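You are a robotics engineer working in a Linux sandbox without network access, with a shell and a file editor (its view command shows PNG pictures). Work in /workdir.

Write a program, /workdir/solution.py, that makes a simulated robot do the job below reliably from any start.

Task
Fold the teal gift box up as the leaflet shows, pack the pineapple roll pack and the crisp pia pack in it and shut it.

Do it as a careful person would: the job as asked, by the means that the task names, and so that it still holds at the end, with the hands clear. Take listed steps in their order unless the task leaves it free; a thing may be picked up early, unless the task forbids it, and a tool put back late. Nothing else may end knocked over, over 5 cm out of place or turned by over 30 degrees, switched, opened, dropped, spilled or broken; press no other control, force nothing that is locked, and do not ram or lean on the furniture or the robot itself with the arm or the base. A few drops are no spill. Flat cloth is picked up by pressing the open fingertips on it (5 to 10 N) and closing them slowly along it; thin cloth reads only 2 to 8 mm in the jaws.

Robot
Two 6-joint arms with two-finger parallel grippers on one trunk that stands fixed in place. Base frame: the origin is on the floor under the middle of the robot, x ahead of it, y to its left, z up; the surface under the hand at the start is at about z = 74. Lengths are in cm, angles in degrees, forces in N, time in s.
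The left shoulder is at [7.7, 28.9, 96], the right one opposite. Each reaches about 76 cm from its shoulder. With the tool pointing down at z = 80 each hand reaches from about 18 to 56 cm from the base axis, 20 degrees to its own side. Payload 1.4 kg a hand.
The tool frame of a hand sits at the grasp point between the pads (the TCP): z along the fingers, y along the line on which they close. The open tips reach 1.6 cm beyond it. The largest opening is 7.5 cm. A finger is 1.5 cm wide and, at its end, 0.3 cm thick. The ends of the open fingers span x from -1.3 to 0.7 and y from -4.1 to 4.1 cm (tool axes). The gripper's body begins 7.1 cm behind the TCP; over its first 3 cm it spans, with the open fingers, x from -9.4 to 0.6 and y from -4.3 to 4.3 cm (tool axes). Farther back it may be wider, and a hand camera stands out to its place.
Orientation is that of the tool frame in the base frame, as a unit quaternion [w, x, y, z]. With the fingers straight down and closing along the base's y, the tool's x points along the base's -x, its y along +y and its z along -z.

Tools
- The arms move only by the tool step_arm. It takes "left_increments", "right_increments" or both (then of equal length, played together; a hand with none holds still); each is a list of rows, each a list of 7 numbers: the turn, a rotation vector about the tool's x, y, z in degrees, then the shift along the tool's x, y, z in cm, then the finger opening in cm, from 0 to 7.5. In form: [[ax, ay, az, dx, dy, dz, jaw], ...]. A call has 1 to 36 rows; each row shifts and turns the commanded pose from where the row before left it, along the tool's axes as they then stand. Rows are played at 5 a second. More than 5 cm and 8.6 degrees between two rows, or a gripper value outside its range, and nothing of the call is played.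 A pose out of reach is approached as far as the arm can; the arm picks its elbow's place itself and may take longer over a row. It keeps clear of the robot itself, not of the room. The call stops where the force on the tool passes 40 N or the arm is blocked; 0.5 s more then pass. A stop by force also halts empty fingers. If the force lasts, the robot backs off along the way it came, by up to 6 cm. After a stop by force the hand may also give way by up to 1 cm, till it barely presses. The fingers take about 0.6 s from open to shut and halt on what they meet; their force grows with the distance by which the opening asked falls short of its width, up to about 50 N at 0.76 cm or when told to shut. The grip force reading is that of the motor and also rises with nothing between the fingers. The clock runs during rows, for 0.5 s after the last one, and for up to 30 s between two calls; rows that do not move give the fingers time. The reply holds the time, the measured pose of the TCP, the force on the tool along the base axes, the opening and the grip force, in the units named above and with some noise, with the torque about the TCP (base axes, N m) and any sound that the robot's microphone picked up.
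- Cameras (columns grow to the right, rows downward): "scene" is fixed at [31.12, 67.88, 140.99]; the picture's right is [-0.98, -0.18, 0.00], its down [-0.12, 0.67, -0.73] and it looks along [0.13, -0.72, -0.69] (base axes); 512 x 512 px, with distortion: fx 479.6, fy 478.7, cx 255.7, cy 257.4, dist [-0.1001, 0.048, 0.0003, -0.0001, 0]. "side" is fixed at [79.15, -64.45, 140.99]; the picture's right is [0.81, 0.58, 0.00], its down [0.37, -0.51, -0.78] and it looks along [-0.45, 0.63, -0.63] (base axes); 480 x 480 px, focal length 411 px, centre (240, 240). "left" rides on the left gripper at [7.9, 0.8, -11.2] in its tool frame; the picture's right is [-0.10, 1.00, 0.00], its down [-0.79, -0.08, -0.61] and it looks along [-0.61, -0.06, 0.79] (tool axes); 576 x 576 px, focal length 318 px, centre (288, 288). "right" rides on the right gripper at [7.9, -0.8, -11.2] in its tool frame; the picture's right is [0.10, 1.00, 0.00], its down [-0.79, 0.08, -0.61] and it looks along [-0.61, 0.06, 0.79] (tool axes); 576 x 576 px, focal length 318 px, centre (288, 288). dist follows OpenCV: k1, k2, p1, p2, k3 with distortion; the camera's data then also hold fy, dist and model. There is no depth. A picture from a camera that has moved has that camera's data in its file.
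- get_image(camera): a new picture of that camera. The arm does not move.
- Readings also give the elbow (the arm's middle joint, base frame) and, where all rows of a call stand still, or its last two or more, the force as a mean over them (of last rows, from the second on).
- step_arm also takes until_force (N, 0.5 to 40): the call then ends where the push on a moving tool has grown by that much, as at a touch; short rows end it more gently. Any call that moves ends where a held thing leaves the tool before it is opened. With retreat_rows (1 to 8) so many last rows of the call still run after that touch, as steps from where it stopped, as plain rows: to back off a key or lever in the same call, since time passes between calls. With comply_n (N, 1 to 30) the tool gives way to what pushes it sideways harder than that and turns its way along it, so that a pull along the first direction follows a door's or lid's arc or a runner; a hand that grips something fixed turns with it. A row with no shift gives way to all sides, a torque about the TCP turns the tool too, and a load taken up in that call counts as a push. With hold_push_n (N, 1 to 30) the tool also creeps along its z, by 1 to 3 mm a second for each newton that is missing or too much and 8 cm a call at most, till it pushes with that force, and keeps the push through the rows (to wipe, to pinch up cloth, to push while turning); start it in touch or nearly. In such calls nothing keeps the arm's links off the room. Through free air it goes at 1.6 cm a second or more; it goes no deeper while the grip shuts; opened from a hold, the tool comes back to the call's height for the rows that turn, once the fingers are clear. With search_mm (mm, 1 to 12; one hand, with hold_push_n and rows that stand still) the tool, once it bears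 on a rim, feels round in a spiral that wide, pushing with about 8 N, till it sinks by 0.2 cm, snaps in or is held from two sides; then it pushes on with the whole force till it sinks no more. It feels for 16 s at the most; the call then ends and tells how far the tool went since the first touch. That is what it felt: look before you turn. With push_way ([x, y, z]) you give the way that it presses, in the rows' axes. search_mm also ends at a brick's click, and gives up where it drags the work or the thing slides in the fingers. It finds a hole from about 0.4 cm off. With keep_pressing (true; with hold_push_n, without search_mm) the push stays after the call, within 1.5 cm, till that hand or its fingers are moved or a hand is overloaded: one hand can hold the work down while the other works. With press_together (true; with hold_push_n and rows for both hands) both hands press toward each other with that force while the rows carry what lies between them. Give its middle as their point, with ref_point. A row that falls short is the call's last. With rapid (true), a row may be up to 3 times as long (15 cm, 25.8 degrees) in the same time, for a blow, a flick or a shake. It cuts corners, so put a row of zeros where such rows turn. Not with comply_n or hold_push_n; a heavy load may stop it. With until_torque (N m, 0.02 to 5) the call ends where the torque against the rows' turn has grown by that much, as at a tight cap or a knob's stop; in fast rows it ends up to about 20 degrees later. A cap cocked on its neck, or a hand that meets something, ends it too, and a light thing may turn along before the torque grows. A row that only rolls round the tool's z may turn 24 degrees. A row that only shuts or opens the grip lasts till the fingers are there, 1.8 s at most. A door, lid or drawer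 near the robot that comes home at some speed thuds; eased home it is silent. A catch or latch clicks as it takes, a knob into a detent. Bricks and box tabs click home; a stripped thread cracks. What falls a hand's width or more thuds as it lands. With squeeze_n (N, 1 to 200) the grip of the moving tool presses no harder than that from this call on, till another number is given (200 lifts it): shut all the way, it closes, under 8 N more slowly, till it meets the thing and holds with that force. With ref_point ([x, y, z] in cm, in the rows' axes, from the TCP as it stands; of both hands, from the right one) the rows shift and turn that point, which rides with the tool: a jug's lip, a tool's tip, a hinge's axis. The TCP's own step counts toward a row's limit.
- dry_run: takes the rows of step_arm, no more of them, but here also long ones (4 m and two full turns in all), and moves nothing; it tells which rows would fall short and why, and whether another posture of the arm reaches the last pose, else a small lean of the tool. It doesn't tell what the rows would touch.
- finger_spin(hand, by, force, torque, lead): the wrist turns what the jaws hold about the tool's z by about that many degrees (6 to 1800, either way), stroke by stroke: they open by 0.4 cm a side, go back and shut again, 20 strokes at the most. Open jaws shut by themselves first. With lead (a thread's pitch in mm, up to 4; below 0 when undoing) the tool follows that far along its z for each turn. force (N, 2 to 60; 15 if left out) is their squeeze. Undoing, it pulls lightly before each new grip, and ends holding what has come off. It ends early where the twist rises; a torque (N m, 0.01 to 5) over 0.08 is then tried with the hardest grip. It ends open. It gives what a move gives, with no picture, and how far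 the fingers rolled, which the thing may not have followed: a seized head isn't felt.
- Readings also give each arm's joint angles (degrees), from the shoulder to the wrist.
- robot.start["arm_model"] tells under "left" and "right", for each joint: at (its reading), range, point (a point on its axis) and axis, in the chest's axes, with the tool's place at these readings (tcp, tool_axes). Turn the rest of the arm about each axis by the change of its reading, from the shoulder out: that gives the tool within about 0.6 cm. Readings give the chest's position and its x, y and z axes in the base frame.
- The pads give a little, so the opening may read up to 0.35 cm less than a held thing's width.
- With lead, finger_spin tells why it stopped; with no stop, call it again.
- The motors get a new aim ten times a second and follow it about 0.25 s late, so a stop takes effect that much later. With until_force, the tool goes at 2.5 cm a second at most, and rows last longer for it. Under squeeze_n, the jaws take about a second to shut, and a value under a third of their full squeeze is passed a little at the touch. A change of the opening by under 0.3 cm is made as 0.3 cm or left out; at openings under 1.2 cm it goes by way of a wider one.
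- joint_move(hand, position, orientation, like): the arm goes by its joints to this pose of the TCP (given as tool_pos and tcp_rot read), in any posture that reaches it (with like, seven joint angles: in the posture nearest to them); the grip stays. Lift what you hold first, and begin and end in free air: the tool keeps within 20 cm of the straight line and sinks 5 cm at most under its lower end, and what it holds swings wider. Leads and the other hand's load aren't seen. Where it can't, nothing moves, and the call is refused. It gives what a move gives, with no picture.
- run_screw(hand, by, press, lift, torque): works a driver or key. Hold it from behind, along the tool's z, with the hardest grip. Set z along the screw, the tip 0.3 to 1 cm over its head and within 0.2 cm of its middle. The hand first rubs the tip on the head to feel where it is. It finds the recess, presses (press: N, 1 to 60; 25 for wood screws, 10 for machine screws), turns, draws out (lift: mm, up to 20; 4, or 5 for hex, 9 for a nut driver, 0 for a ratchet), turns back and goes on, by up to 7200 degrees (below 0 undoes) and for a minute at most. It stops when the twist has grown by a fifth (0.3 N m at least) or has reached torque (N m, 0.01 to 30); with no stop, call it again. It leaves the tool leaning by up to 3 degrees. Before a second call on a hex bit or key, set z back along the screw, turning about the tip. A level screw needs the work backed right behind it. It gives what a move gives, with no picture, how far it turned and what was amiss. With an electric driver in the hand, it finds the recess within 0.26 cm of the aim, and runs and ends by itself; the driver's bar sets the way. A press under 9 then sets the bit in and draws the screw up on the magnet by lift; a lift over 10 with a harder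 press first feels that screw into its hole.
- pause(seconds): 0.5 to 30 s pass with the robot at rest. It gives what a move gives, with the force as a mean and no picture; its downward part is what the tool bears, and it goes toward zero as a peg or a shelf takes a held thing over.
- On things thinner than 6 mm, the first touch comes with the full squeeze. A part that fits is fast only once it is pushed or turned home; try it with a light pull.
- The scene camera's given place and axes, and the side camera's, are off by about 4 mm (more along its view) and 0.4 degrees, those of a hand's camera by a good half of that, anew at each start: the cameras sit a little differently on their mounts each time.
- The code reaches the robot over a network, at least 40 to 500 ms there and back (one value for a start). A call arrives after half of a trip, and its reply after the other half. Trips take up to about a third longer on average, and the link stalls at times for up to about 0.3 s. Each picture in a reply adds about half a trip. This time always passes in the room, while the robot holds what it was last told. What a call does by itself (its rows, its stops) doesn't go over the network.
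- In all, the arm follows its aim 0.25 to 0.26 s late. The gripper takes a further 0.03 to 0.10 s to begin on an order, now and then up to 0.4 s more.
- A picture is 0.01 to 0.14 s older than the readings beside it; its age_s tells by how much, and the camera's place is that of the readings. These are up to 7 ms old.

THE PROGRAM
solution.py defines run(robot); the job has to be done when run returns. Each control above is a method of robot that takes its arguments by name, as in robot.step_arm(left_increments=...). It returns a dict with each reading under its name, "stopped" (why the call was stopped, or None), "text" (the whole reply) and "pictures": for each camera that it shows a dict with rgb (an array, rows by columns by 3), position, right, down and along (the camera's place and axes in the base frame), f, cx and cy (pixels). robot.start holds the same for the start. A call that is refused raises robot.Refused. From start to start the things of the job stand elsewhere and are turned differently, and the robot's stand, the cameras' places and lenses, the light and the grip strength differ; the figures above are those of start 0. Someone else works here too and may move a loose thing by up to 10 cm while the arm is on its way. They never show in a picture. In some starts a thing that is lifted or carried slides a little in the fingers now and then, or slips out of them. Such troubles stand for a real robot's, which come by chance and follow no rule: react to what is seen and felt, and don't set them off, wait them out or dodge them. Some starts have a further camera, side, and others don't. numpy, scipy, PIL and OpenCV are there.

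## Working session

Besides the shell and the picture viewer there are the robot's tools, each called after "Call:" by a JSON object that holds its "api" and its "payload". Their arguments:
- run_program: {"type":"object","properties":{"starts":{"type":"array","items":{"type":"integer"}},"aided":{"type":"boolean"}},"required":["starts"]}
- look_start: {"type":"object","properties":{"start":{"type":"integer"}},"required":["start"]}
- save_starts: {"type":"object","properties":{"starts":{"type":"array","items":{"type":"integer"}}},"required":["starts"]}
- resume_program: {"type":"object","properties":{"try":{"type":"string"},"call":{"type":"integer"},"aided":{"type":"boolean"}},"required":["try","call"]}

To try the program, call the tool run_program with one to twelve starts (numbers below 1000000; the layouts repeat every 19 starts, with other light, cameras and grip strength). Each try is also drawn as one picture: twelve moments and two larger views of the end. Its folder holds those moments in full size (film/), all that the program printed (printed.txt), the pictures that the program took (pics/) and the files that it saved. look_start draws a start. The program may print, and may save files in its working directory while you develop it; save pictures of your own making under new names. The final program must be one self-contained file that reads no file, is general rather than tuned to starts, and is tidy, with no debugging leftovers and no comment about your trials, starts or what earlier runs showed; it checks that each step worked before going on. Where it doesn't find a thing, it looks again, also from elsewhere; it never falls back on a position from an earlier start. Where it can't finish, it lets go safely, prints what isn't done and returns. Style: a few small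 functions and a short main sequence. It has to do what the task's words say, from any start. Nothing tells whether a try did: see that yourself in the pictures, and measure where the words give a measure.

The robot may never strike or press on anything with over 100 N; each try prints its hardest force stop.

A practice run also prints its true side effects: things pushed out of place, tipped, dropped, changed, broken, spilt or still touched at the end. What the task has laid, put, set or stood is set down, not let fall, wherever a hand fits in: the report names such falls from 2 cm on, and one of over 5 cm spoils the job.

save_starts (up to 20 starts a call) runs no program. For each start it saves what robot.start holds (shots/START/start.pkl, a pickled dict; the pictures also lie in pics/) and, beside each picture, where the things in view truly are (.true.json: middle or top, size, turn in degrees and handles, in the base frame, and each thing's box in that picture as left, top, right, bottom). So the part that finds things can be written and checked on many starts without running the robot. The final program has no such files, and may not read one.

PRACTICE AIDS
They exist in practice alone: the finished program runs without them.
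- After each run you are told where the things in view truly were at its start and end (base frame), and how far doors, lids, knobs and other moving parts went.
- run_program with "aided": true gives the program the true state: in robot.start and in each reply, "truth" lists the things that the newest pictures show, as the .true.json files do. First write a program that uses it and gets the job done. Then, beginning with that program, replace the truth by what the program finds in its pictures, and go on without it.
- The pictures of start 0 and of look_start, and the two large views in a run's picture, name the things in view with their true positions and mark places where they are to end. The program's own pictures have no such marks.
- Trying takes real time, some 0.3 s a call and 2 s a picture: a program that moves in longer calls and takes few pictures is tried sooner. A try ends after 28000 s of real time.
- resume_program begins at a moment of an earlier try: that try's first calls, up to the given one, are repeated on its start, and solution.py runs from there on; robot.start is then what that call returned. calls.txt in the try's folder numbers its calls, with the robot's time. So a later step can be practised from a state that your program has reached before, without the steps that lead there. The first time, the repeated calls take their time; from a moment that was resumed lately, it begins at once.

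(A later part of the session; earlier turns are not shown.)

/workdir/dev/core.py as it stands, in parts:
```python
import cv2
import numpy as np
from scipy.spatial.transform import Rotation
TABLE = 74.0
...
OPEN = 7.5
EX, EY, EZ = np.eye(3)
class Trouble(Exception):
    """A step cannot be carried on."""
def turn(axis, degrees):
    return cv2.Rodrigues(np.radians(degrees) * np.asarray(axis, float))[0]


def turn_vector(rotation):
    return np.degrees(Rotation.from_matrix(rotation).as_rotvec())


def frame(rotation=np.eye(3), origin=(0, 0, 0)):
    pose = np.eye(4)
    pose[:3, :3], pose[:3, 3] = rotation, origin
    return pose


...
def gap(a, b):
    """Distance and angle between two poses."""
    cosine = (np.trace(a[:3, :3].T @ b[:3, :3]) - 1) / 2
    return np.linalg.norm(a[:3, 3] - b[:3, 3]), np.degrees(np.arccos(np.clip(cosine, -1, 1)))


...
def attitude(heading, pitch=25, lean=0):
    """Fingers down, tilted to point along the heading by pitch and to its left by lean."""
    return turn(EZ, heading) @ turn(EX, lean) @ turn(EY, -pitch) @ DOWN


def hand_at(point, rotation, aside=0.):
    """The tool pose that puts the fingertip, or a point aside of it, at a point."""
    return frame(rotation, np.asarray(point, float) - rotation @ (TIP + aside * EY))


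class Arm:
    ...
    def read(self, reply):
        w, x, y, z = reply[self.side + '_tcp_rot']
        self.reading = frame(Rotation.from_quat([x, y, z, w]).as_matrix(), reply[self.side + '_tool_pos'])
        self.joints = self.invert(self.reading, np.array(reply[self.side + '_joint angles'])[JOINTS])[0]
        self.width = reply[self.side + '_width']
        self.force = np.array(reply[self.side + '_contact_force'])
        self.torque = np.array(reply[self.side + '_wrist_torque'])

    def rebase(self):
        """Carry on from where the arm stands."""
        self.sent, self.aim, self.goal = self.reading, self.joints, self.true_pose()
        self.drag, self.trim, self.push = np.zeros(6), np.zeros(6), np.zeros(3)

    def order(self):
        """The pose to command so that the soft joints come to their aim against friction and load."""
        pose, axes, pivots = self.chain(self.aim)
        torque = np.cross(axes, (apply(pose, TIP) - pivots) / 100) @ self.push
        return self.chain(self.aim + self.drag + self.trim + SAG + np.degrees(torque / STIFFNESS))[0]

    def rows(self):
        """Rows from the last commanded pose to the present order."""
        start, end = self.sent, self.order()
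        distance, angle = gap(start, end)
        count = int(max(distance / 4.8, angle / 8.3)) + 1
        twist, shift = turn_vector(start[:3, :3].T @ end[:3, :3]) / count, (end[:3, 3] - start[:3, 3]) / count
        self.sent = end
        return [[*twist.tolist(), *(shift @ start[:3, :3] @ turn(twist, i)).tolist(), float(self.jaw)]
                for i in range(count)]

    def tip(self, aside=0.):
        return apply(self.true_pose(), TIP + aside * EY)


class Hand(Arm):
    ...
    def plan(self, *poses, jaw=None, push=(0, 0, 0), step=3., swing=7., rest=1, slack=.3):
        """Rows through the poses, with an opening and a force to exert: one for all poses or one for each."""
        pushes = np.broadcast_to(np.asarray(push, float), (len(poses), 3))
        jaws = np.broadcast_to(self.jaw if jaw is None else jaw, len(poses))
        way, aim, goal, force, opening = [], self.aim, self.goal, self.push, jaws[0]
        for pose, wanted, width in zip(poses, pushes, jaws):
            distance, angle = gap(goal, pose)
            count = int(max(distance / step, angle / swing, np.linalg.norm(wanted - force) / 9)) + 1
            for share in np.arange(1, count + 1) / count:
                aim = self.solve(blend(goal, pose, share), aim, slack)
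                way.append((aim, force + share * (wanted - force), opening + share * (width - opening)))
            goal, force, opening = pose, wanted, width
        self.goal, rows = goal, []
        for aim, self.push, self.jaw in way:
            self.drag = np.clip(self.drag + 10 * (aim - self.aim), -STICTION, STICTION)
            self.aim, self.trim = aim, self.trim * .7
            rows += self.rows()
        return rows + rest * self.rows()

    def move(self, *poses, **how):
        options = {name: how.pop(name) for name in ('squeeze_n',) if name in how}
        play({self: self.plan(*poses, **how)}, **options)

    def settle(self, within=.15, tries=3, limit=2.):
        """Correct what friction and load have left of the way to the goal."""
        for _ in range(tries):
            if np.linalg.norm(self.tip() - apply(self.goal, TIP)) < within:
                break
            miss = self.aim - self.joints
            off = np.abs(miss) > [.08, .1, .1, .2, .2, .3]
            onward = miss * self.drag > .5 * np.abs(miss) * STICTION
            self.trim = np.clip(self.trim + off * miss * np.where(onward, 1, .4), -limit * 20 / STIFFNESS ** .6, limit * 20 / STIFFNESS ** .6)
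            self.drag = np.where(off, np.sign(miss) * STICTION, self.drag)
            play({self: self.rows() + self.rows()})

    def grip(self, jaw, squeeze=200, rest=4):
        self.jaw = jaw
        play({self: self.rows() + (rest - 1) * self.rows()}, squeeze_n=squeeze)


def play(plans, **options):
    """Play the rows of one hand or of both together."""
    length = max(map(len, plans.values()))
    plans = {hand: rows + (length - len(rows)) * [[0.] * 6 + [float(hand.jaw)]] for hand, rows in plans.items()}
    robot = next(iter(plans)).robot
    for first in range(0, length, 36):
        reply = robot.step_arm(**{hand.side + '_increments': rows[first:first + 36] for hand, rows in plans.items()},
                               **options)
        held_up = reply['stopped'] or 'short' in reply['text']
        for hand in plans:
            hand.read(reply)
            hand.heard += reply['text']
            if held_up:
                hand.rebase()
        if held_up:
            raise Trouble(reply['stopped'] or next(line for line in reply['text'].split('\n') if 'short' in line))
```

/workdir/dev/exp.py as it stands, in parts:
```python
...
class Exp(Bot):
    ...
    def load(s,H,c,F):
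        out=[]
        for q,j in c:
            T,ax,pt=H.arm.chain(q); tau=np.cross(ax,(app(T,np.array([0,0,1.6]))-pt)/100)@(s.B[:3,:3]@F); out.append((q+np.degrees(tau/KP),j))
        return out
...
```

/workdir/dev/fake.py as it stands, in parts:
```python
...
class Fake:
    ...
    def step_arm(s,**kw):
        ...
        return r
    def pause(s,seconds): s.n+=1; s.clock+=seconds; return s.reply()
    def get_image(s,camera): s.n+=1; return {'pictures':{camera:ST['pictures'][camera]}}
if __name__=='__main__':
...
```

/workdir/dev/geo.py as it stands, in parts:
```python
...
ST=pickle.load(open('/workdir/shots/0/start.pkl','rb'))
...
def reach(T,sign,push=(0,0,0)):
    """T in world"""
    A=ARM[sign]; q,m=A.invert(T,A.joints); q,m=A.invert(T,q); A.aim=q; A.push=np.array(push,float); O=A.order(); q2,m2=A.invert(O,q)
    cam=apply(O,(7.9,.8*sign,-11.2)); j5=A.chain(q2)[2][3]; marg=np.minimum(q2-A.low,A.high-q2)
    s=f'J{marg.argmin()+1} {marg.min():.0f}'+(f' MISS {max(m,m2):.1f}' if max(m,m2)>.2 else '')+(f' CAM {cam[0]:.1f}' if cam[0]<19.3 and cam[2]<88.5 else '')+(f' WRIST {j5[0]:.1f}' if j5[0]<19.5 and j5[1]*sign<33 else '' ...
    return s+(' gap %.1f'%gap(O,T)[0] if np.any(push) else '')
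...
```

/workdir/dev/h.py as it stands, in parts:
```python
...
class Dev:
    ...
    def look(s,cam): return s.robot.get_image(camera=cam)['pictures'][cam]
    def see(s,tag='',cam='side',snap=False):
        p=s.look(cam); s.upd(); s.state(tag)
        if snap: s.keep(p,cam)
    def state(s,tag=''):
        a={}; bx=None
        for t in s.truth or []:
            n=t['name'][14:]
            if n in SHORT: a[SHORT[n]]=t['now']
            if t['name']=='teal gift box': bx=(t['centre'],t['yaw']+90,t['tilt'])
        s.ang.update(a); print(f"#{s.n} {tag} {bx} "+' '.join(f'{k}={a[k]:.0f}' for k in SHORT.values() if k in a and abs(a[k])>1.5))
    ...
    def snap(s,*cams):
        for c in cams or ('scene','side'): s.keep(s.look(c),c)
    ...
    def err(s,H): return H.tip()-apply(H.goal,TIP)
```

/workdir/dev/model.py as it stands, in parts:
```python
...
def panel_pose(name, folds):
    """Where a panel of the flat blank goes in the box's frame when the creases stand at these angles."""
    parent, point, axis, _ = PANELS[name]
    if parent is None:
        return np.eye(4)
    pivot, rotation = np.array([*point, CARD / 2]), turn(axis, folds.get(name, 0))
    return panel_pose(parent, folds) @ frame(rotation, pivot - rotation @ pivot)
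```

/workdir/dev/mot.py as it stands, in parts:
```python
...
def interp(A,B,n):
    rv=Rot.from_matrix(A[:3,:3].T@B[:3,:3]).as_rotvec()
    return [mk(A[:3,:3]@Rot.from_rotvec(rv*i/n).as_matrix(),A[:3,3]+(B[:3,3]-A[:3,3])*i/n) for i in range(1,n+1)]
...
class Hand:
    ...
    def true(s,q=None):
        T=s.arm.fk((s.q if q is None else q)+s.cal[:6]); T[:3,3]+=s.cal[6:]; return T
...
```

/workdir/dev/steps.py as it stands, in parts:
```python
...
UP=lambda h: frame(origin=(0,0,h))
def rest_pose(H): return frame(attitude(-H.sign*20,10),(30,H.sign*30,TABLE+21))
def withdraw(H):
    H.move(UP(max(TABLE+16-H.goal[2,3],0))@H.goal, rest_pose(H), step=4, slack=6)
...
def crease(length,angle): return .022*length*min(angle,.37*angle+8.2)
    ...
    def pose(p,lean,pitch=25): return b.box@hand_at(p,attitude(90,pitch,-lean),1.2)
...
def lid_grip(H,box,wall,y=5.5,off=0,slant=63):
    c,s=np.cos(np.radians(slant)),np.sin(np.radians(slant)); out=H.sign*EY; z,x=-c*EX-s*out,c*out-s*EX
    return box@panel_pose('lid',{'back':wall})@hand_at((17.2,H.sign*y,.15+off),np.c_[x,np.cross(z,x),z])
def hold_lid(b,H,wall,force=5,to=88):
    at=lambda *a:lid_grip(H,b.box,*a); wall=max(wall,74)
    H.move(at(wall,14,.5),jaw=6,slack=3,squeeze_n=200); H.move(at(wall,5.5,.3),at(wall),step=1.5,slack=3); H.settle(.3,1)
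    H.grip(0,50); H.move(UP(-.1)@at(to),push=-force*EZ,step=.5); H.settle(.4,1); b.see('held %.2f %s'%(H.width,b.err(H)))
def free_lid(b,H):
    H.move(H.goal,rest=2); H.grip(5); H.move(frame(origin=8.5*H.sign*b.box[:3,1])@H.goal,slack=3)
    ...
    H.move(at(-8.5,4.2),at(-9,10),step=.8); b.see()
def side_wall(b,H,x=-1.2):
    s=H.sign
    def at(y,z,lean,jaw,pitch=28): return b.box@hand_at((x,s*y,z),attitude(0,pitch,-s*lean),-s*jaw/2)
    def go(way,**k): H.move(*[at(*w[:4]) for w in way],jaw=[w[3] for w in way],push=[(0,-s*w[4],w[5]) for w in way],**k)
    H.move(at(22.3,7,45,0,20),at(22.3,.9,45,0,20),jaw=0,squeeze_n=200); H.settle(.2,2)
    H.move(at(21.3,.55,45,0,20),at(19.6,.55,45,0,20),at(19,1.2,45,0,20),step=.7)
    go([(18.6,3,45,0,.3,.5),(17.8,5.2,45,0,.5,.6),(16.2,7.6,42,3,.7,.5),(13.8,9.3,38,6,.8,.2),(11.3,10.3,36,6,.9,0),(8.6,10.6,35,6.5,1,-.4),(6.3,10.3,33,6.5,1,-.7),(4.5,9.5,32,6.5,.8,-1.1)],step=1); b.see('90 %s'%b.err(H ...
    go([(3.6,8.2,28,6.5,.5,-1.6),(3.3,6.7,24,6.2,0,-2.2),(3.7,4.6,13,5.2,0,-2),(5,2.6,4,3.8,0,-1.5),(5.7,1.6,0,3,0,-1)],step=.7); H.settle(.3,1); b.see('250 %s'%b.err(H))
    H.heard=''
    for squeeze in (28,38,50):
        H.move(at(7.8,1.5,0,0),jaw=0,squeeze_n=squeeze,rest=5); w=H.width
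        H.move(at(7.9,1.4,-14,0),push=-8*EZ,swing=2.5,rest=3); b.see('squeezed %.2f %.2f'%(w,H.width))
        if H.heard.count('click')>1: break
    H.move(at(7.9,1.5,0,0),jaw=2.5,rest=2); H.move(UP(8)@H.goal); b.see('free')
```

```bash
cd /workdir; python3 - <<'E'
import re
s=open('dev/core.py').read()
a=s.index('    def rows(self):'); b=s.index('    def tip(self')
s=s[:a]+'''    def orders(self, count=1):
        return count * [(self.order(), float(self.jaw))]

    def rows(self, pose, jaw):
        """Rows from the last commanded pose to this one."""
        start, self.sent = self.sent, pose
        distance, angle = gap(start, pose)
        count = int(max(distance / 4.8, angle / 8.3)) + 1
        twist, shift = turn_vector(start[:3, :3].T @ pose[:3, :3]) / count, (pose[:3, 3] - start[:3, 3]) / count
        return [[*twist.tolist(), *(shift @ start[:3, :3] @ turn(twist, i)).tolist(), jaw] for i in range(count)]

'''+s[b:]
s=s.replace('''        self.goal, rows = goal, []''','''        self.goal, orders = goal, []''')
s=s.replace('''            rows += self.rows()
        return rows + rest * self.rows()''','''            orders += self.orders()
        return orders + self.orders(rest)''')
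s=s.replace("play({self: self.rows() + self.rows()})","play({self: self.orders(2)})")
s=s.replace("play({self: self.rows() + (rest - 1) * self.rows()}, squeeze_n=squeeze)","play({self: self.orders(rest)}, squeeze_n=squeeze)")
s=s.replace('"""Rows through the poses,','"""Orders through the poses,')
a=s.index('def play(')
s=s[:a]+'''def play(plans, **options):
    """Play the orders of one hand or of both together."""
    robot, done, length = next(iter(plans)).robot, 0, max(map(len, plans.values()))
    while done < length:
        rows, owners = {hand: [] for hand in plans}, []
        while done < length and len(owners) < 33:
            new = {hand: hand.rows(*orders[min(done, len(orders) - 1)]) for hand, orders in plans.items()}
            count = max(map(len, new.values()))
            for hand in plans:
                rows[hand] += new[hand] + (count - len(new[hand])) * [[0.] * 6 + new[hand][-1][6:]]
            done += 1
            owners += count * [done]
        reply = robot.step_arm(**{hand.side + '_increments': rows[hand] for hand in plans}, **options)
        lost = re.search(r'row (\\d+).*held thing left', reply['stopped'] or '')
        hitch = reply['stopped'] or next((line for line in reply['text'].split('\\n') if 'short' in line), None)
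        for hand in plans:
            hand.read(reply)
            hand.heard += reply['text']
            if lost:
                hand.sent, done = hand.reading, owners[int(lost[1]) - 1]
            elif hitch:
                hand.rebase()
        if hitch and not lost:
            raise Trouble(hitch)
'''
s=s.replace('import cv2\n','import re\n\nimport cv2\n',1)
open('dev/core.py','w').write(s)
s=open('dev/steps.py').read()
a=s.index('def side_wall')
s=s[:a]+'''def side_wall(b,H):
    s=H.sign
    def at(y,z,lean,jaw):
        deep=np.interp(z,(1.5,4.6),(1,0))*(y<9)
        return b.box@hand_at((-2.1+.8*deep,s*y,z),attitude(0,np.interp(y,(14,19.5),(36-5*deep,20)),-s*lean),-s*jaw/2)
    def go(way,**k): H.move(*[at(*w[:4]) for w in way],jaw=[w[3] for w in way],push=[(0,-s*w[4],w[5]) for w in way],**k)
    H.move(at(22.3,7,45,0),at(22.3,.9,45,0),jaw=0,squeeze_n=200); H.settle(.2,2)
    H.move(at(21.3,.55,45,0),at(19.6,.55,45,0),at(19,1.2,45,0),step=.7)
    go([(18.6,3,45,0,.3,.5),(17.8,5.2,45,0,.5,.6),(16.2,7.6,42,3,.7,.5),(13.8,9.3,38,6,.8,.2),(11.3,10.3,36,6,.9,0),(8.6,10.6,35,6.5,1,-.4),(6.3,10.3,33,6.5,1,-.7),(4.5,9.5,32,6.5,.8,-1.1)],step=1); b.see('90 %s'%b.err(H))
    go([(3.6,8.2,28,6.5,.5,-1.6),(3.3,6.7,24,6.2,0,-2.2),(3.7,4.6,13,5.2,0,-2),(5,2.6,4,3.8,0,-1.5),(5.7,1.6,0,3,0,-1)],step=.7); H.settle(.3,1); b.see('250 %s'%b.err(H))
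    H.heard=''
    for squeeze in (28,38,50):
        H.move(at(7.8,1.5,0,0),jaw=0,squeeze_n=squeeze,rest=5); w=H.width
        H.move(at(7.9,1.4,-14,0),push=-8*EZ,swing=2.5,rest=3); b.see('squeezed %.2f %.2f'%(w,H.width))
        if H.heard.count('click')>1: break
    H.move(at(7.9,1.5,0,0),jaw=2.5,rest=2); H.move(UP(8)@H.goal); b.see('free')
'''
open('dev/steps.py','w').write(s)
E
cat > solution.py <<E
import sys; sys.path.insert(0,'/workdir/dev')
from h import *; from steps import *
def run(robot):
    b=Dev(robot,parent='072'); L,R=b.hands
    b.see()
    R.move(UP(-.1)@lid_grip(R,b.box,88.5),push=-5*EZ); side_wall(b,L); withdraw(L)
    hold_lid(b,L,88,to=88); free_lid(b,R); side_wall(b,R); withdraw(R); free_lid(b,L); withdraw(L); b.see(snap=True)
E
dev/py dev/fake.py 072 189
```

```text
ok 242
```

Call:
{"api": "resume_program", "payload": {"try": "072_start0", "call": 189, "aided": true}}

```text
start 0: the program ran to its end; ended at 437 s after 61 calls; force stops 0; side effects: none; picture: runs/073_start0/film.png
truly, at the start (base frame, cm): teal gift box middle [40.6, -2.6, 74.1], turned -77.0 degrees; pineapple roll pack middle [43.1, 26.3, 74.9], turned -55.0 degrees; teal gift box inside top [41.0, -2.5, 74.3], turned -77.0 degrees; crisp pia pack middle [38.5, -33.0, 74.9], turned 35.0 degrees; teal gift box right front ear middle [34.4, -14.9, 74.1], turned to -0.0 degrees (shut 90.0, open 0.0); teal gift box left front ear middle [29.7, 5.8, 74.1], turned to -0.0 degrees (shut 90.0, open 0.0); teal gift box left wall top middle [37.3, 11.8, 74.1], turned to 0.0 degrees (shut 90.0, open 0.0); teal gift box right outer wall middle [43.1, -13.7, 74.1], turned to -0.0 degrees (shut 90.0, open 0.0); teal gift box left outer wall middle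 [38.1, 8.5, 74.1], turned to -0.0 degrees (shut 90.0, open 0.0); teal gift box left inner wall middle [36.6, 15.0, 74.1], turned to 0.0 degrees (shut 90.0, open 0.0); teal gift box right wall top middle [43.9, -17.0, 74.1], turned to 0.0 degrees (shut 90.0, open 0.0); teal gift box right inner wall middle [44.6, -20.3, 74.1], turned to 0.0 degrees (shut 90.0, open 0.0); teal gift box front wall middle [31.9, -4.6, 74.1], turned to 0.0 degrees (shut 90.0, open 0.0); teal gift box right back ear middle [51.6, -11.0, 74.1], turned to 0.0 degrees (shut 90.0, open 0.0); teal gift box left back ear middle [46.9, 9.7, 74.1], turned to 0.0 degrees (shut 90.0, open 0.0); teal gift box back wall middle [49.4, -0.6, 74.1], turned to -0.0 degrees (shut 90.0, open 0.0)
truly, at the end (base frame, cm): teal gift box middle [39.9, 0.7, 74.1], turned -83.0 degrees; pineapple roll pack middle [44.4, 27.0, 74.9], turned -43.0 degrees; teal gift box inside top [40.3, 0.8, 74.3], turned -83.0 degrees; crisp pia pack middle [38.5, -33.0, 74.9], turned 35.0 degrees; teal gift box left inner wall middle [38.4, 13.2, 82.6], turned to 11.1 degrees (shut 90.0, open 0.0); teal gift box left wall top middle [38.5, 12.8, 79.3], turned to 20.7 degrees (shut 90.0, open 0.0); teal gift box right wall top middle [41.3, -11.4, 79.3], turned to 32.4 degrees (shut 90.0, open 0.0); teal gift box right inner wall middle [41.0, -8.7, 80.8], turned to 71.7 degrees (shut 90.0, open 0.0); teal gift box left outer wall middle [38.7, 10.9, 76.6], turned to 52.4 degrees (shut 90.0, open 0.0); teal gift box left lid wing middle [45.9, 8.1, 86.1], turned to 103.6 degrees (shut 90.0, open 0.0); teal gift box right front ear middle [37.2, -8.0, 77.4], turned to 82.7 degrees (shut 90.0, open 0.0); teal gift box left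 front ear middle [35.3, 8.1, 77.4], turned to 92.3 degrees (shut 90.0, open 0.0); teal gift box right outer wall middle [41.0, -9.5, 76.5], turned to 51.1 degrees (shut 90.0, open 0.0); teal gift box left back ear middle [43.2, 9.3, 77.7], turned to 86.3 degrees (shut 90.0, open 0.0); teal gift box right lid wing middle [49.8, -7.7, 85.7], turned to 1.4 degrees (shut 90.0, open 0.0); teal gift box right back ear middle [45.1, -7.0, 77.7], turned to 85.1 degrees (shut 90.0, open 0.0)
truly, parts that move: teal gift box right front ear turns from 90 (shut) to 0 (open) degrees: -0 at the start, -0 to 97.2 on the way, 82.7 at the end; teal gift box left front ear turns from 90 (shut) to 0 (open) degrees: -0 at the start, -10.9 to 162.2 on the way, 92.3 at the end; teal gift box left wall top turns from 90 (shut) to 0 (open) degrees: 0 at the start, 0 to 42.6 on the way, 20.7 at the end; teal gift box right outer wall turns from 90 (shut) to 0 (open) degrees: -0 at the start, -0 to 91.1 on the way, 51.1 at the end; teal gift box left outer wall turns from 90 (shut) to 0 (open) degrees: -0 at the start, -0 to 94.8 on the way, 52.4 at the end; teal gift box left inner wall turns from 90 (shut) to 0 (open) degrees: 0 at the start, 0 to 28.8 on the way, 11.1 at the end; teal gift box right wall top turns from 90 (shut) to 0 (open) degrees: 0 at the start, 0 to 61.4 on the way, 32.4 at the end; teal gift box right inner wall turns from 90 (shut) to 0 (open) degrees: 0 at the start, 0 to 122.1 on the way, 71.7 at the end
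resume 338.1 338.1
#190  ([41.1, 2.0, 74.2], 7.0, 0) F=88 B=78 LFe=82 RFe=83 LBe=86 RBe=85 lid=3 LW=13 RW=3
#197 90 [ 0.62  5.03 -1.18] ([42.5, -0.9, 74.2], 5.0, 0) B=75 LFe=84 RFe=83 LBe=86 RBe=85 LO=54 LT=10 LI=29 lid=14 LW=28 RW=2
#200 250 [1.09 2.89 2.34] ([42.9, -1.2, 74.2], 4.0, 0) F=84 B=74 LFe=162 LBe=108 RBe=85 LO=95 LT=29 LI=2 lid=17 LW=150 RW=2
#203 squeezed 0.00 0.00 ([42.8, -1.0, 74.1], 4.0, 0) F=84 B=75 LFe=153 LBe=106 RBe=85 LO=94 LT=40 LI=13 lid=16 LW=151 RW=2
#206 squeezed 0.00 0.00 ([42.4, -0.3, 74.1], 4.0, 0) F=84 B=75 LFe=150 LBe=106 RBe=85 LO=94 LT=42 LI=14 lid=16 LW=147 RW=2
#209 squeezed 0.00 0.00 ([42.2, 0.0, 74.1], 4.0, 0) F=84 B=75 LFe=149 LBe=106 RBe=85 LO=94 LT=42 LI=17 lid=16 LW=142 RW=2
#212 free ([40.8, 1.2, 74.2], 5.0, 0) F=84 B=73 LFe=114 LBe=98 RBe=85 LO=92 LT=42 LI=24 lid=16 LW=131
#220 held 0.54 [ 0.56 -0.01  0.27] ([40.4, 1.2, 74.2], 6.0, 0) B=73 LFe=92 RFe=82 LBe=86 RBe=85 LO=53 LT=21 LI=11 lid=16 LW=172
#229 90 [-0.13 -0.26 -0.32] ([40.4, 1.1, 74.1], 6.0, 0) F=83 RFe=97 LBe=86 RBe=93 LI=11 RO=91 RT=15 RI=42 lid=15 LW=172
#232 250 [-0.02  0.19  1.49] ([40.4, 1.1, 74.1], 6.0, 0) F=83 B=75 RFe=95 LBe=86 RBe=93 LI=11 RO=91 RT=34 RI=108 lid=15 LW=172
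#235 squeezed 2.86 2.73 ([40.5, 1.1, 74.1], 7.0, 0) F=83 B=78 RFe=90 LBe=86 RBe=91 LI=11 RO=90 RT=43 RI=117 lid=12 LW=172
#238 squeezed 1.70 1.38 ([40.6, 1.1, 74.1], 7.0, 0) F=83 RFe=90 LBe=86 RBe=90 LI=11 RO=90 RT=58 RI=122 lid=8 LW=172
#241 squeezed 0.81 1.38 ([40.6, 1.1, 74.1], 7.0, 0) F=83 B=82 RFe=90 LBe=86 RBe=90 LI=11 RO=90 RT=61 RI=118 lid=7 LW=172
#244 free ([39.8, 0.9, 74.2], 7.0, 0) B=74 RFe=83 LBe=86 RBe=85 LI=11 RO=51 RT=32 RI=72 lid=15 LW=172
#250  ([39.9, 0.7, 74.1], 7.0, 0) LFe=92 RFe=83 LBe=86 RBe=85 LO=52 LT=21 LI=11 RO=51 RT=32 RI=72 LW=104
```

View /workdir/runs/073_start0/film.png

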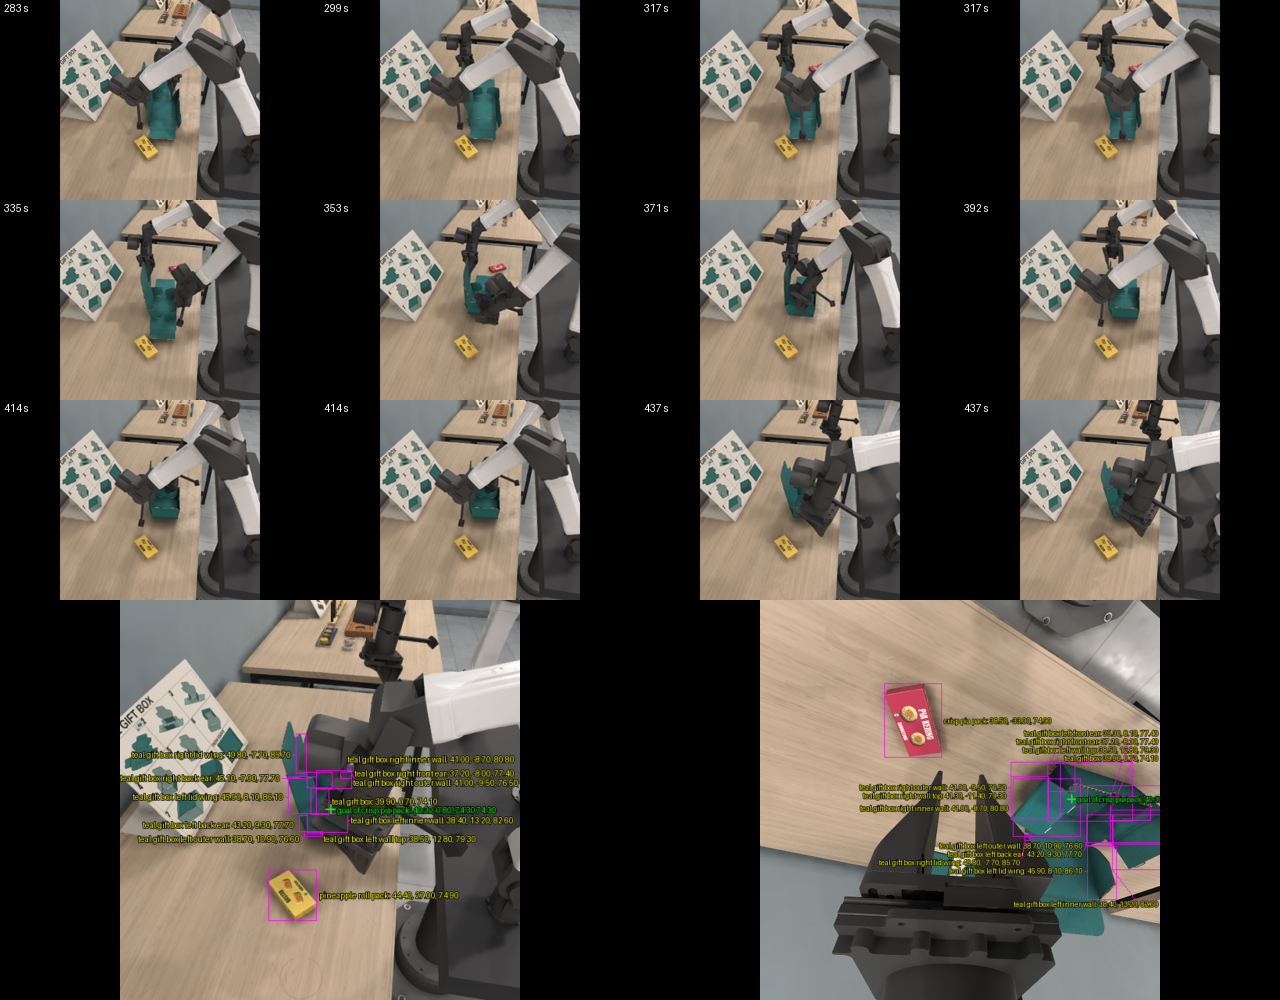

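```bash
cd /workdir; head -8 runs/073_start0/log.txt; ls runs/073_start0/pics | head; ls runs/073_start0/film; cat dev/show.py
```

```text
191 339.3 [([0.5, 0.8, -2.5], 0.0, [-9.1, 5.0, 9.9], [1.2, 1.3]), ([4.7, -1.0, 5.3], 0.22, [6.1, -5.5, 11.2], [2.4, 5.1])] ['r']
192 343.7 [([-1.5, -0.4, 1.3], 0.0, [-2.3, 22.4, 0.8], [0.5, 1.4]), ([5.0, 0.6, 5.9], 0.22, [6.2, -5.5, 11.2], [2.5, 5.1])] ['l']
193 344.6 [([-0.8, 0.3, 1.5], 0.0, [-1.9, 22.2, 1.0], [0.4, 1.1]), ([3.6, 0.1, 6.0], 0.22, [6.2, -5.5, 11.2], [2.5, 5.1])] ['l']
194 345.6 [([0.3, -0.7, 0.9], 0.0, [-1.9, 22.3, 1.0], [0.4, 2.3]), ([4.1, 0.0, 4.7], 0.22, [6.2, -5.5, 11.2], [2.5, 5.0])] ['l']
195 347.8 [([1.5, 3.0, -1.8], 0.0, [-2.3, 19.3, 0.9], [0.9, 1.4]), ([4.6, -0.8, 4.8], 0.22, [6.2, -5.5, 11.2], [2.5, 5.1])] ['l']
196 352.6 [([-9.2, 19.8, 10.8], 6.37, [-0.9, 12.2, 6.6], [5.5, 11.3]), ([7.3, -11.2, 5.9], 0.24, [7.9, -8.4, 11.1], [4.1, 6.0])] ['l']
198 356.6 [([-6.9, 12.8, 18.0], 2.94, [0.0, 10.0, 4.4], [4.5, 6.5]), ([5.5, -10.8, 4.9], 0.24, [7.4, -5.5, 11.0], [4.5, 6.8])] ['l']
199 357.8 [([-5.4, 14.3, 28.5], 2.86, [0.0, 10.0, 3.9], [7.6, 11.0]), ([4.6, -11.7, 6.8], 0.24, [7.4, -5.5, 11.0], [4.5, 6.8])] ['l']
238_side.json
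238_side.png
245_side.json
245_side.png
249_side.json
249_side.png
252_side.json
252_side.png
255_side.json
255_side.png
00_283s.png
01_299s.png
02_317s.png
03_317s.png
04_335s.png
05_353s.png
06_371s.png
07_392s.png
08_414s.png
09_414s.png
10_437s.png
11_437s.png
import sys,glob,cv2,pickle,numpy as np
sys.path.insert(0,'/workdir/dev')
from vis0 import *
# usage: show.py RUN [idx...]  -> /tmp/a.png
run=glob.glob(f'/workdir/runs/{int(sys.argv[1]):03d}_*')[0]; fs=sorted(glob.glob(run+'/snap*.pkl')); idx=[int(a) for a in sys.argv[2:]]
ims=[];S=460
for f in fs:
    n=int(f.split('snap')[1][:2])
    if idx and n not in idx: continue
    p,B,H=pickle.load(open(f,'rb'))[:3]; im=p['rgb'][...,::-1]
    if 'scene' in f or 'side' in f:
        Q=app(np.linalg.inv(campose(p))@B,np.array([2,0,7.])); c=pix(p,Q); r=21*p['f']/Q[2]; k=S/(2*r)
        im=cv2.warpAffine(im,np.array([[k,0,S/2-k*c[0]],[0,k,S/2-k*c[1]]]),(S,S),flags=cv2.INTER_CUBIC)
    else: im=cv2.resize(cv2.rotate(im[:460,58:518].copy(),cv2.ROTATE_180),(S,S))
    im=(255*(im/255)**.7).astype(np.uint8); cv2.putText(im,f.split('snap')[1][:-4],(5,18),0,.55,(0,255,255),2); ims.append(im)
w=min(4,len(ims)); ims+=[0*ims[0]]*(-len(ims)%w)
cv2.imwrite('/tmp/a.png',np.vstack([np.hstack(ims[i:i+w]) for i in range(0,len(ims),w)]))
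```

```bash
cd /workdir; python3 - <<'E'
import cv2,numpy as np
def crop(f,x,y,r): 
    im=cv2.imread(f); return cv2.resize((255*(im[y-r:y+r,x-r:x+r]/255)**.7).astype(np.uint8),(480,480),interpolation=cv2.INTER_CUBIC)
a=crop('runs/073_start0/pics/245_side.png',230,220,90); b=crop('runs/073_start0/film/05_353s.png',250,270,90); c=crop('runs/073_start0/pics/238_side.png',230,220,90)
cv2.imwrite('/tmp/a.png',np.hstack([c,a,b]))
E
```

```text
(no output)
```

View /tmp/a.png

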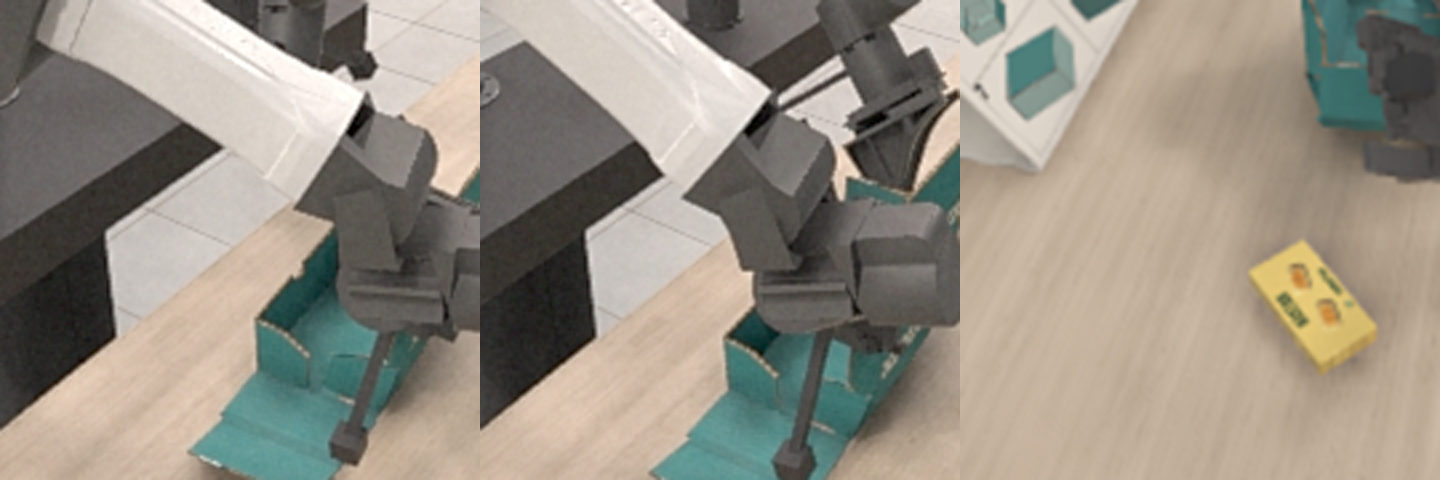

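```bash
cd /workdir
python3 - <<'E'
s=open('dev/steps.py').read()
s=s.replace("def side_wall(b,H):\n    s=H.sign","def side_wall(b,H,G):\n    s=H.sign")
s=s.replace("""b.see('90 %s'%b.err(H))
    go([(3.6""","""b.see('90 %s'%b.err(H))
    G.move(UP(-.1)@lid_grip(G,b.box,90),push=-5*EZ,step=.5); G.settle(.3,1); b.see('square %s'%b.err(G))
    go([(3.6""")
open('dev/steps.py','w').write(s)
E
cat > solution.py <<E
import sys; sys.path.insert(0,'/workdir/dev')
from h import *; from steps import *
def run(robot):
    b=Dev(robot,parent='072'); L,R=b.hands
    b.see()
    side_wall(b,L,R); withdraw(L)
    hold_lid(b,L,88,to=88); free_lid(b,R); side_wall(b,R,L); withdraw(R); free_lid(b,L); withdraw(L); b.see(snap=True)
E
dev/py dev/fake.py 072 189
```

```text
ok 245
```

Call:
{"api": "resume_program", "payload": {"try": "072_start0", "call": 189, "aided": true}}

```text
start 0: the program ran to its end; ended at 414 s after 48 calls; force stops 0; side effects: none; picture: runs/074_start0/film.png
truly, at the start (base frame, cm): teal gift box middle [40.6, -2.6, 74.1], turned -77.0 degrees; pineapple roll pack middle [43.1, 26.3, 74.9], turned -55.0 degrees; teal gift box inside top [41.0, -2.5, 74.3], turned -77.0 degrees; crisp pia pack middle [38.5, -33.0, 74.9], turned 35.0 degrees; teal gift box right front ear middle [34.4, -14.9, 74.1], turned to -0.0 degrees (shut 90.0, open 0.0); teal gift box left front ear middle [29.7, 5.8, 74.1], turned to -0.0 degrees (shut 90.0, open 0.0); teal gift box left wall top middle [37.3, 11.8, 74.1], turned to 0.0 degrees (shut 90.0, open 0.0); teal gift box right outer wall middle [43.1, -13.7, 74.1], turned to -0.0 degrees (shut 90.0, open 0.0); teal gift box left outer wall middle [38.1, 8.5, 74.1], turned to -0.0 degrees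 (shut 90.0, open 0.0); teal gift box left inner wall middle [36.6, 15.0, 74.1], turned to 0.0 degrees (shut 90.0, open 0.0); teal gift box right wall top middle [43.9, -17.0, 74.1], turned to 0.0 degrees (shut 90.0, open 0.0); teal gift box right inner wall middle [44.6, -20.3, 74.1], turned to 0.0 degrees (shut 90.0, open 0.0); teal gift box front wall middle [31.9, -4.6, 74.1], turned to 0.0 degrees (shut 90.0, open 0.0); teal gift box right back ear middle [51.6, -11.0, 74.1], turned to 0.0 degrees (shut 90.0, open 0.0); teal gift box left back ear middle [46.9, 9.7, 74.1], turned to 0.0 degrees (shut 90.0, open 0.0); teal gift box back wall middle [49.4, -0.6, 74.1], turned to -0.0 degrees (shut 90.0, open 0.0)
truly, at the end (base frame, cm): teal gift box middle [41.7, 2.1, 74.1], turned -85.0 degrees; pineapple roll pack middle [44.4, 27.0, 74.9], turned -43.0 degrees; teal gift box inside top [42.1, 2.1, 74.3], turned -85.0 degrees; crisp pia pack middle [38.5, -33.0, 74.9], turned 35.0 degrees; teal gift box left lid wing middle [46.2, 11.9, 86.1], turned to 12.5 degrees (shut 90.0, open 0.0); teal gift box left wall top middle [40.9, 10.0, 80.3], turned to 82.0 degrees (shut 90.0, open 0.0); teal gift box left front ear middle [37.6, 9.7, 77.1], turned to 89.5 degrees (shut 90.0, open 0.0); teal gift box left outer wall middle [40.9, 10.4, 77.2], turned to 89.6 degrees (shut 90.0, open 0.0); teal gift box left inner wall middle [41.0, 9.7, 77.3], turned to 97.2 degrees (shut 90.0, open 0.0); teal gift box left back ear middle [44.2, 10.4, 77.1], turned to 89.5 degrees (shut 90.0, open 0.0); teal gift box right wall top middle [42.4, -5.9, 80.3], turned to 81.9 degrees (shut 90.0, open 0.0); teal gift box right lid wing middle [48.6, -6.8, 86.1], turned to -1.3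 degrees (shut 90.0, open 0.0); teal gift box right front ear middle [39.1, -6.2, 77.1], turned to 89.5 degrees (shut 90.0, open 0.0); teal gift box right outer wall middle [42.5, -6.3, 77.2], turned to 89.6 degrees (shut 90.0, open 0.0); teal gift box tuck flap middle [47.5, 2.6, 94.4], turned to 1.2 degrees (shut 90.0, open 0.0); teal gift box right inner wall middle [42.4, -5.5, 77.3], turned to 97.3 degrees (shut 90.0, open 0.0)
truly, parts that move: teal gift box right front ear turns from 90 (shut) to 0 (open) degrees: -0 at the start, -0 to 90 on the way, 89.5 at the end; teal gift box left front ear turns from 90 (shut) to 0 (open) degrees: -0 at the start, -0 to 90.9 on the way, 89.5 at the end; teal gift box left wall top turns from 90 (shut) to 0 (open) degrees: 0 at the start, 0 to 97.9 on the way, 82 at the end; teal gift box right outer wall turns from 90 (shut) to 0 (open) degrees: -0 at the start, -0 to 90.4 on the way, 89.6 at the end; teal gift box left outer wall turns from 90 (shut) to 0 (open) degrees: -0 at the start, -0 to 90.5 on the way, 89.6 at the end; teal gift box left inner wall turns from 90 (shut) to 0 (open) degrees: 0 at the start, 0 to 99 on the way, 97.2 at the end; teal gift box right wall top turns from 90 (shut) to 0 (open) degrees: 0 at the start, 0 to 98.5 on the way, 81.9 at the end; teal gift box right inner wall turns from 90 (shut) to 0 (open) degrees: 0 at the start, 0 to 107.2 on the way, 97.3 at the end
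resume 338.1 338.1
#190  ([41.1, 2.0, 74.2], 7.0, 0) F=88 B=78 LFe=82 RFe=83 LBe=86 RBe=85 lid=3 LW=13 RW=3
#195 90 [-0.13  0.08 -0.18] ([41.1, 2.0, 74.1], 8.0, 0) F=85 B=78 LFe=91 LBe=91 RBe=85 LO=90 LT=16 LI=39 lid=3 LW=13 RW=4
#197 square [ 0.03 -0.12 -0.25] ([41.0, 2.0, 74.2], 8.0, 0) F=85 B=87 LFe=90 LBe=90 RBe=85 LO=90 LT=17 LI=39 lid=2 LW=13 RW=3
#200 250 [ 0.29 -0.03  0.11] ([41.1, 1.9, 74.1], 8.0, 0) F=86 B=87 LFe=90 LBe=90 RBe=85 LO=90 LT=98 LI=57 lid=2 LW=13 RW=3
202 ['heard: click, click']
#203 squeezed 1.97 1.54 ([41.3, 1.6, 74.1], 8.0, 0) F=86 B=87 LFe=90 LBe=90 RBe=85 LO=90 LT=81 LI=99 lid=3 LW=13 RW=2
#206 free ([41.4, 1.7, 74.2], 7.0, 1) F=88 B=88 LFe=90 LBe=90 RBe=85 LO=90 LT=82 LI=97 lid=2 LW=13
#212 held 0.22 [-0.13  0.22  0.11] ([41.4, 1.8, 74.2], 6.0, 0) B=89 LFe=90 RFe=83 LBe=90 RBe=85 LO=90 LT=82 LI=97 LW=4
#220 90 [-0.15 -0.23 -0.21] ([41.4, 1.9, 74.4], 6.0, 2) F=88 RFe=90 LBe=90 RBe=90 LT=82 RO=90 RT=17 RI=42 lid=2 LW=4
#222 square [ 0.02 -0.02  0.1 ] ([41.4, 1.9, 74.2], 6.0, 0) F=88 RFe=90 LBe=90 RBe=90 LT=82 RO=90 RT=16 RI=41 LW=4
#225 250 [ 0.2  -0.01  0.14] ([41.5, 1.9, 74.1], 6.0, 0) F=88 B=89 RFe=90 LBe=90 RBe=90 LT=82 RO=89 RT=98 RI=57 lid=2 LW=4
227 ['heard: click, click']
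#228 squeezed 1.19 1.51 ([41.7, 2.1, 74.1], 5.0, 0) F=88 B=89 RFe=90 LBe=90 RBe=90 LT=82 RO=90 RT=82 RI=98 lid=2 LW=5
#231 free ([41.7, 2.1, 74.2], 5.0, 0) RFe=90 LBe=90 RBe=90 LT=82 LI=97 RO=90 RT=82 RI=97 lid=2 LW=4
#237  ([41.7, 2.1, 74.1], 5.0, 0) LFe=90 RFe=90 LBe=90 LO=90 LT=82 LI=97 RO=90 RT=82 RI=97 LW=12
```

```bash
cd /workdir
tail -3 runs/074_start0/calls.txt | cut -c1-150; python3 - <<'E'
import json,glob
f=sorted(glob.glob('/workdir/shots/0/pics/*scene.true.json'))[0]
d=json.load(open(f))
L=d if isinstance(d,list) else d.get('things',d)
for t in L:
    if 'pack' in t['name'] or 'inside' in t['name'] or 'leaf' in t['name']: print(t)
print([t['name'] for t in L])
E
```

```text
235 410.2 s step_arm
236 414.0 s step_arm
237 414.1 s get_image
{'name': 'pineapple roll pack', 'centre': [43.1, 26.3, 74.9], 'size': [10.0, 5.2, 1.8], 'yaw': -55.0, 'tilt': 0, 'foot_top_z': [74.0, 75.8], 'box': [202, 343, 256, 408]}
{'name': 'teal gift box inside', 'top': [41.0, -2.5, 74.3], 'size': [12.2, 9.1], 'yaw': -77.0}
{'name': 'crisp pia pack', 'centre': [38.5, -33.0, 74.9], 'size': [10.0, 5.2, 1.8], 'yaw': 35.0, 'tilt': 0, 'foot_top_z': [74.0, 75.8]}
['teal gift box', 'pineapple roll pack', 'teal gift box inside', 'crisp pia pack', 'teal gift box right front ear', 'teal gift box left front ear', 'teal gift box left wall top', 'teal gift box right outer wall', 'teal gift box left outer wall', 'teal gift box left inner wall', 'teal gift box right wall top', 'teal gift box right inner wall', 'teal gift box front wall', 'teal gift box right back ear', 'teal gift box left back ear', 'teal gift box back wall']
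```

```bash
cd /workdir; cat > /tmp/t.py <<E
from geo import *
def tuck_grip(sign,folds,r=1.5,y=3,slant=50):
    c,s=np.cos(np.radians(slant)),np.sin(np.radians(slant)); out=sign*EY; z,x=-c*EX-s*out,c*out-s*EX
    return panel_pose('tuck',folds)@hand_at((23.4+r,sign*y,.15),np.c_[x,np.cross(z,x),z])
for bx in (41.7,38):
  box=frame(turn(EZ,2),(bx,1,74))
  for slant in 40,50,60,70:
    for sign in 1,-1:
        print(bx,slant,sign,[reach(box@tuck_grip(sign,{'back':89,'lid':l,'tuck':k},slant=slant),sign) for l,k in((1,0),(1,50),(0,80),(-2,90),(-2,100))])
E
dev/py /tmp/t.py
```

```text
41.7 40 1 ['J4 30', 'J3 41', 'J4 11', 'J4 0 MISS 2.0', 'J4 0 MISS 12.3']
41.7 40 -1 ['J4 25', 'J3 45', 'J4 13', 'J4 0 MISS 0.8', 'J4 0 MISS 10.5']
41.7 50 1 ['J5 40', 'J3 38', 'J4 8', 'J4 0 MISS 2.8', 'J4 0 MISS 12.4']
41.7 50 -1 ['J4 36', 'J3 42', 'J4 10', 'J4 0 MISS 1.4', 'J4 0 MISS 10.2']
41.7 60 1 ['J5 30', 'J3 37', 'J4 6', 'J4 0 MISS 2.6', 'J4 0 MISS 10.5']
41.7 60 -1 ['J5 29', 'J3 41', 'J4 9', 'J4 0 MISS 1.1', 'J4 0 MISS 8.3']
41.7 70 1 ['J5 21', 'J5 34', 'J4 6', 'J4 0 MISS 1.6', 'J4 0 MISS 7.3']
41.7 70 -1 ['J5 20', 'J5 32', 'J4 9', 'J4 0', 'J4 0 MISS 5.5']
38 40 1 ['J4 36', 'J3 34', 'J4 7', 'J4 0 MISS 4.6', 'J4 0 MISS 16.8 WRIST 17.6']
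38 40 -1 ['J4 32', 'J3 38', 'J4 9', 'J4 0 MISS 3.3', 'J4 0 MISS 14.6 WRIST 19.2']
38 50 1 ['J5 41', 'J3 31', 'J4 3', 'J4 0 MISS 6.0', 'J4 0 MISS 17.7 WRIST 18.0']
38 50 -1 ['J5 40', 'J3 35', 'J4 6', 'J4 0 MISS 4.3', 'J4 0 MISS 14.8']
38 60 1 ['J5 31', 'J3 29', 'J4 1', 'J4 0 MISS 6.0', 'J4 0 MISS 15.7']
38 60 -1 ['J5 30', 'J3 33', 'J4 4', 'J4 0 MISS 4.1', 'J4 0 MISS 12.8']
38 70 1 ['J5 22', 'J3 29', 'J4 0', 'J4 0 MISS 4.9', 'J4 0 MISS 11.7']
38 70 -1 ['J5 21', 'J3 33', 'J4 3', 'J4 0 MISS 3.0', 'J4 0 MISS 9.2']
```

```bash
cd /workdir; cat >> dev/steps.py <<'E'
def pack(b,H,name,level):
    s=H.sign; b.look(H.side); t=next(t for t in b.truth if name in t['name']); h=(t['yaw']+s*25+90)%180-90-s*25
    at=lambda z:hand_at((*t['centre'][:2],TABLE+z),attitude(h,22))
    H.move(at(9),at(3.5),jaw=OPEN,squeeze_n=200); H.settle(.2,2); H.move(at(.45),step=1.5); H.settle(.3,1)
    H.grip(0,6,7); w=H.width; f=b.robot.pause(seconds=.5)[H.side+'_contact_force']
    put=lambda x,z:b.box@hand_at((x,0,z),attitude(-s*90,22))
    H.move(at(3),at(11),put(-2,11),put(-.3,9),step=2.5); H.settle(.2,2); b.state('above %.2f %.2f %s %s'%(w,H.width,f,H.force))
    H.move(put(-.3,level+1.5),step=1.5); H.move(put(-.3,level+.4),step=.5,push=-EZ); b.state('down %s'%b.err(H))
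    H.grip(6.4); H.move(put(-.3,9),put(-2,12)); withdraw(H); b.look('side'); print([(t['centre'],t['yaw'],t['tilt']) for t in b.truth if 'pack' in t['name']])
def tuck_grip(H,box,k=0,lid=1,r=1.5,off=0,slant=50):
    c,s=np.cos(np.radians(slant)),np.sin(np.radians(slant)); out=H.sign*EY; z,x=-c*EX-s*out,c*out-s*EX
    return box@panel_pose('tuck',{'back':89,'lid':lid,'tuck':k})@hand_at((23.4+r,H.sign*3,.15+off),np.c_[x,np.cross(z,x),z])
def hold_tuck(b,H):
    at=lambda **k:tuck_grip(H,b.box,**k)
    H.move(frame(origin=(0,H.sign*12,0))@at(r=7),at(r=7),jaw=5,squeeze_n=200); H.move(at(),step=1.5); H.settle(.3,1)
    H.grip(0,50); H.move(UP(-.1)@at(),push=-4*EZ); b.see('held %.2f %s'%(H.width,b.err(H)))
def free_tuck(b,H):
    H.move(H.goal,rest=2); H.grip(4); H.move(UP(6)@H.goal,frame(origin=(0,H.sign*12,6))@H.goal,rest_pose(H),slack=3)
WING_WAY=[(8.6,11.6,90,0),(5.6,11.6,90,0),(3.4,11,85,5),(2.1,9.6,75,5),(1.9,7.4,65,5),(2.2,5.5,55,5),(3.5,4.1,45,5)]
def fold_wing(b,H,dwell=12):
    s=H.sign; way=WING_WAY
    def at(x,y,heading,lean): return b.box@hand_at((x,s*y,12.3),attitude(-s*heading,57,s*lean))
    H.move(at(3,17,90,0),at(8.6,15.5,90,0),at(*way[0]),jaw=0,squeeze_n=200); H.settle(.3,1)
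    E=np.radians([0,10,35,60,90,120,150]); P=[crease(10.7,np.degrees(e))/4*np.array([-np.cos(e),-s*np.sin(e),0]) for e in E]
    H.move(*[at(*w) for w in way[:5]],push=P[:5],step=1); b.see('wing 90 %s'%b.err(H))
    H.move(*[at(*w) for w in way[5:]],push=P[5:],step=1); H.settle(.2,2); b.robot.pause(seconds=dwell); b.see('over %s'%b.err(H))
    H.move(*[at(*w) for w in way[5:3:-1]],at(-.5,8,70,5),at(-1,15,80,0),step=1); b.see('out')
E
cat > solution.py <<E
import sys; sys.path.insert(0,'/workdir/dev')
from h import *; from steps import *
def run(robot):
    b=Dev(robot,parent='074'); L,R=b.hands
    b.see(); pack(b,L,'pineapple',.3); pack(b,R,'pia',2.1); b.see()
    hold_tuck(b,L); fold_wing(b,R); withdraw(R); free_tuck(b,L); b.see()
    hold_tuck(b,R); fold_wing(b,L); b.snap('scene','side')
E
python3 - <<'E'
s=open('/workdir/dev/fake.py').read()
s=s.replace("def pause(s,seconds): s.n+=1; s.clock+=seconds; return s.reply()","def pause(s,seconds): s.n+=1; s.clock+=seconds; return s.reply()\n    PACKS=[{'name':'pineapple roll pack','centre':[44.4,27,74.9],'yaw':-43,'tilt':0},{'name':'crisp pia pack','centre':[38.5,-33,74.9],'yaw':35,'tilt':0}]")
s=s.replace("return {'pictures':{camera:ST['pictures'][camera]}}","return {'pictures':{camera:ST['pictures'][camera]},'truth':s.PACKS}")
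open('/workdir/dev/fake.py','w').write(s)
E
dev/py dev/fake.py 074 236
```

```text
ok 295  call 289 {'hands': 2.8}
```

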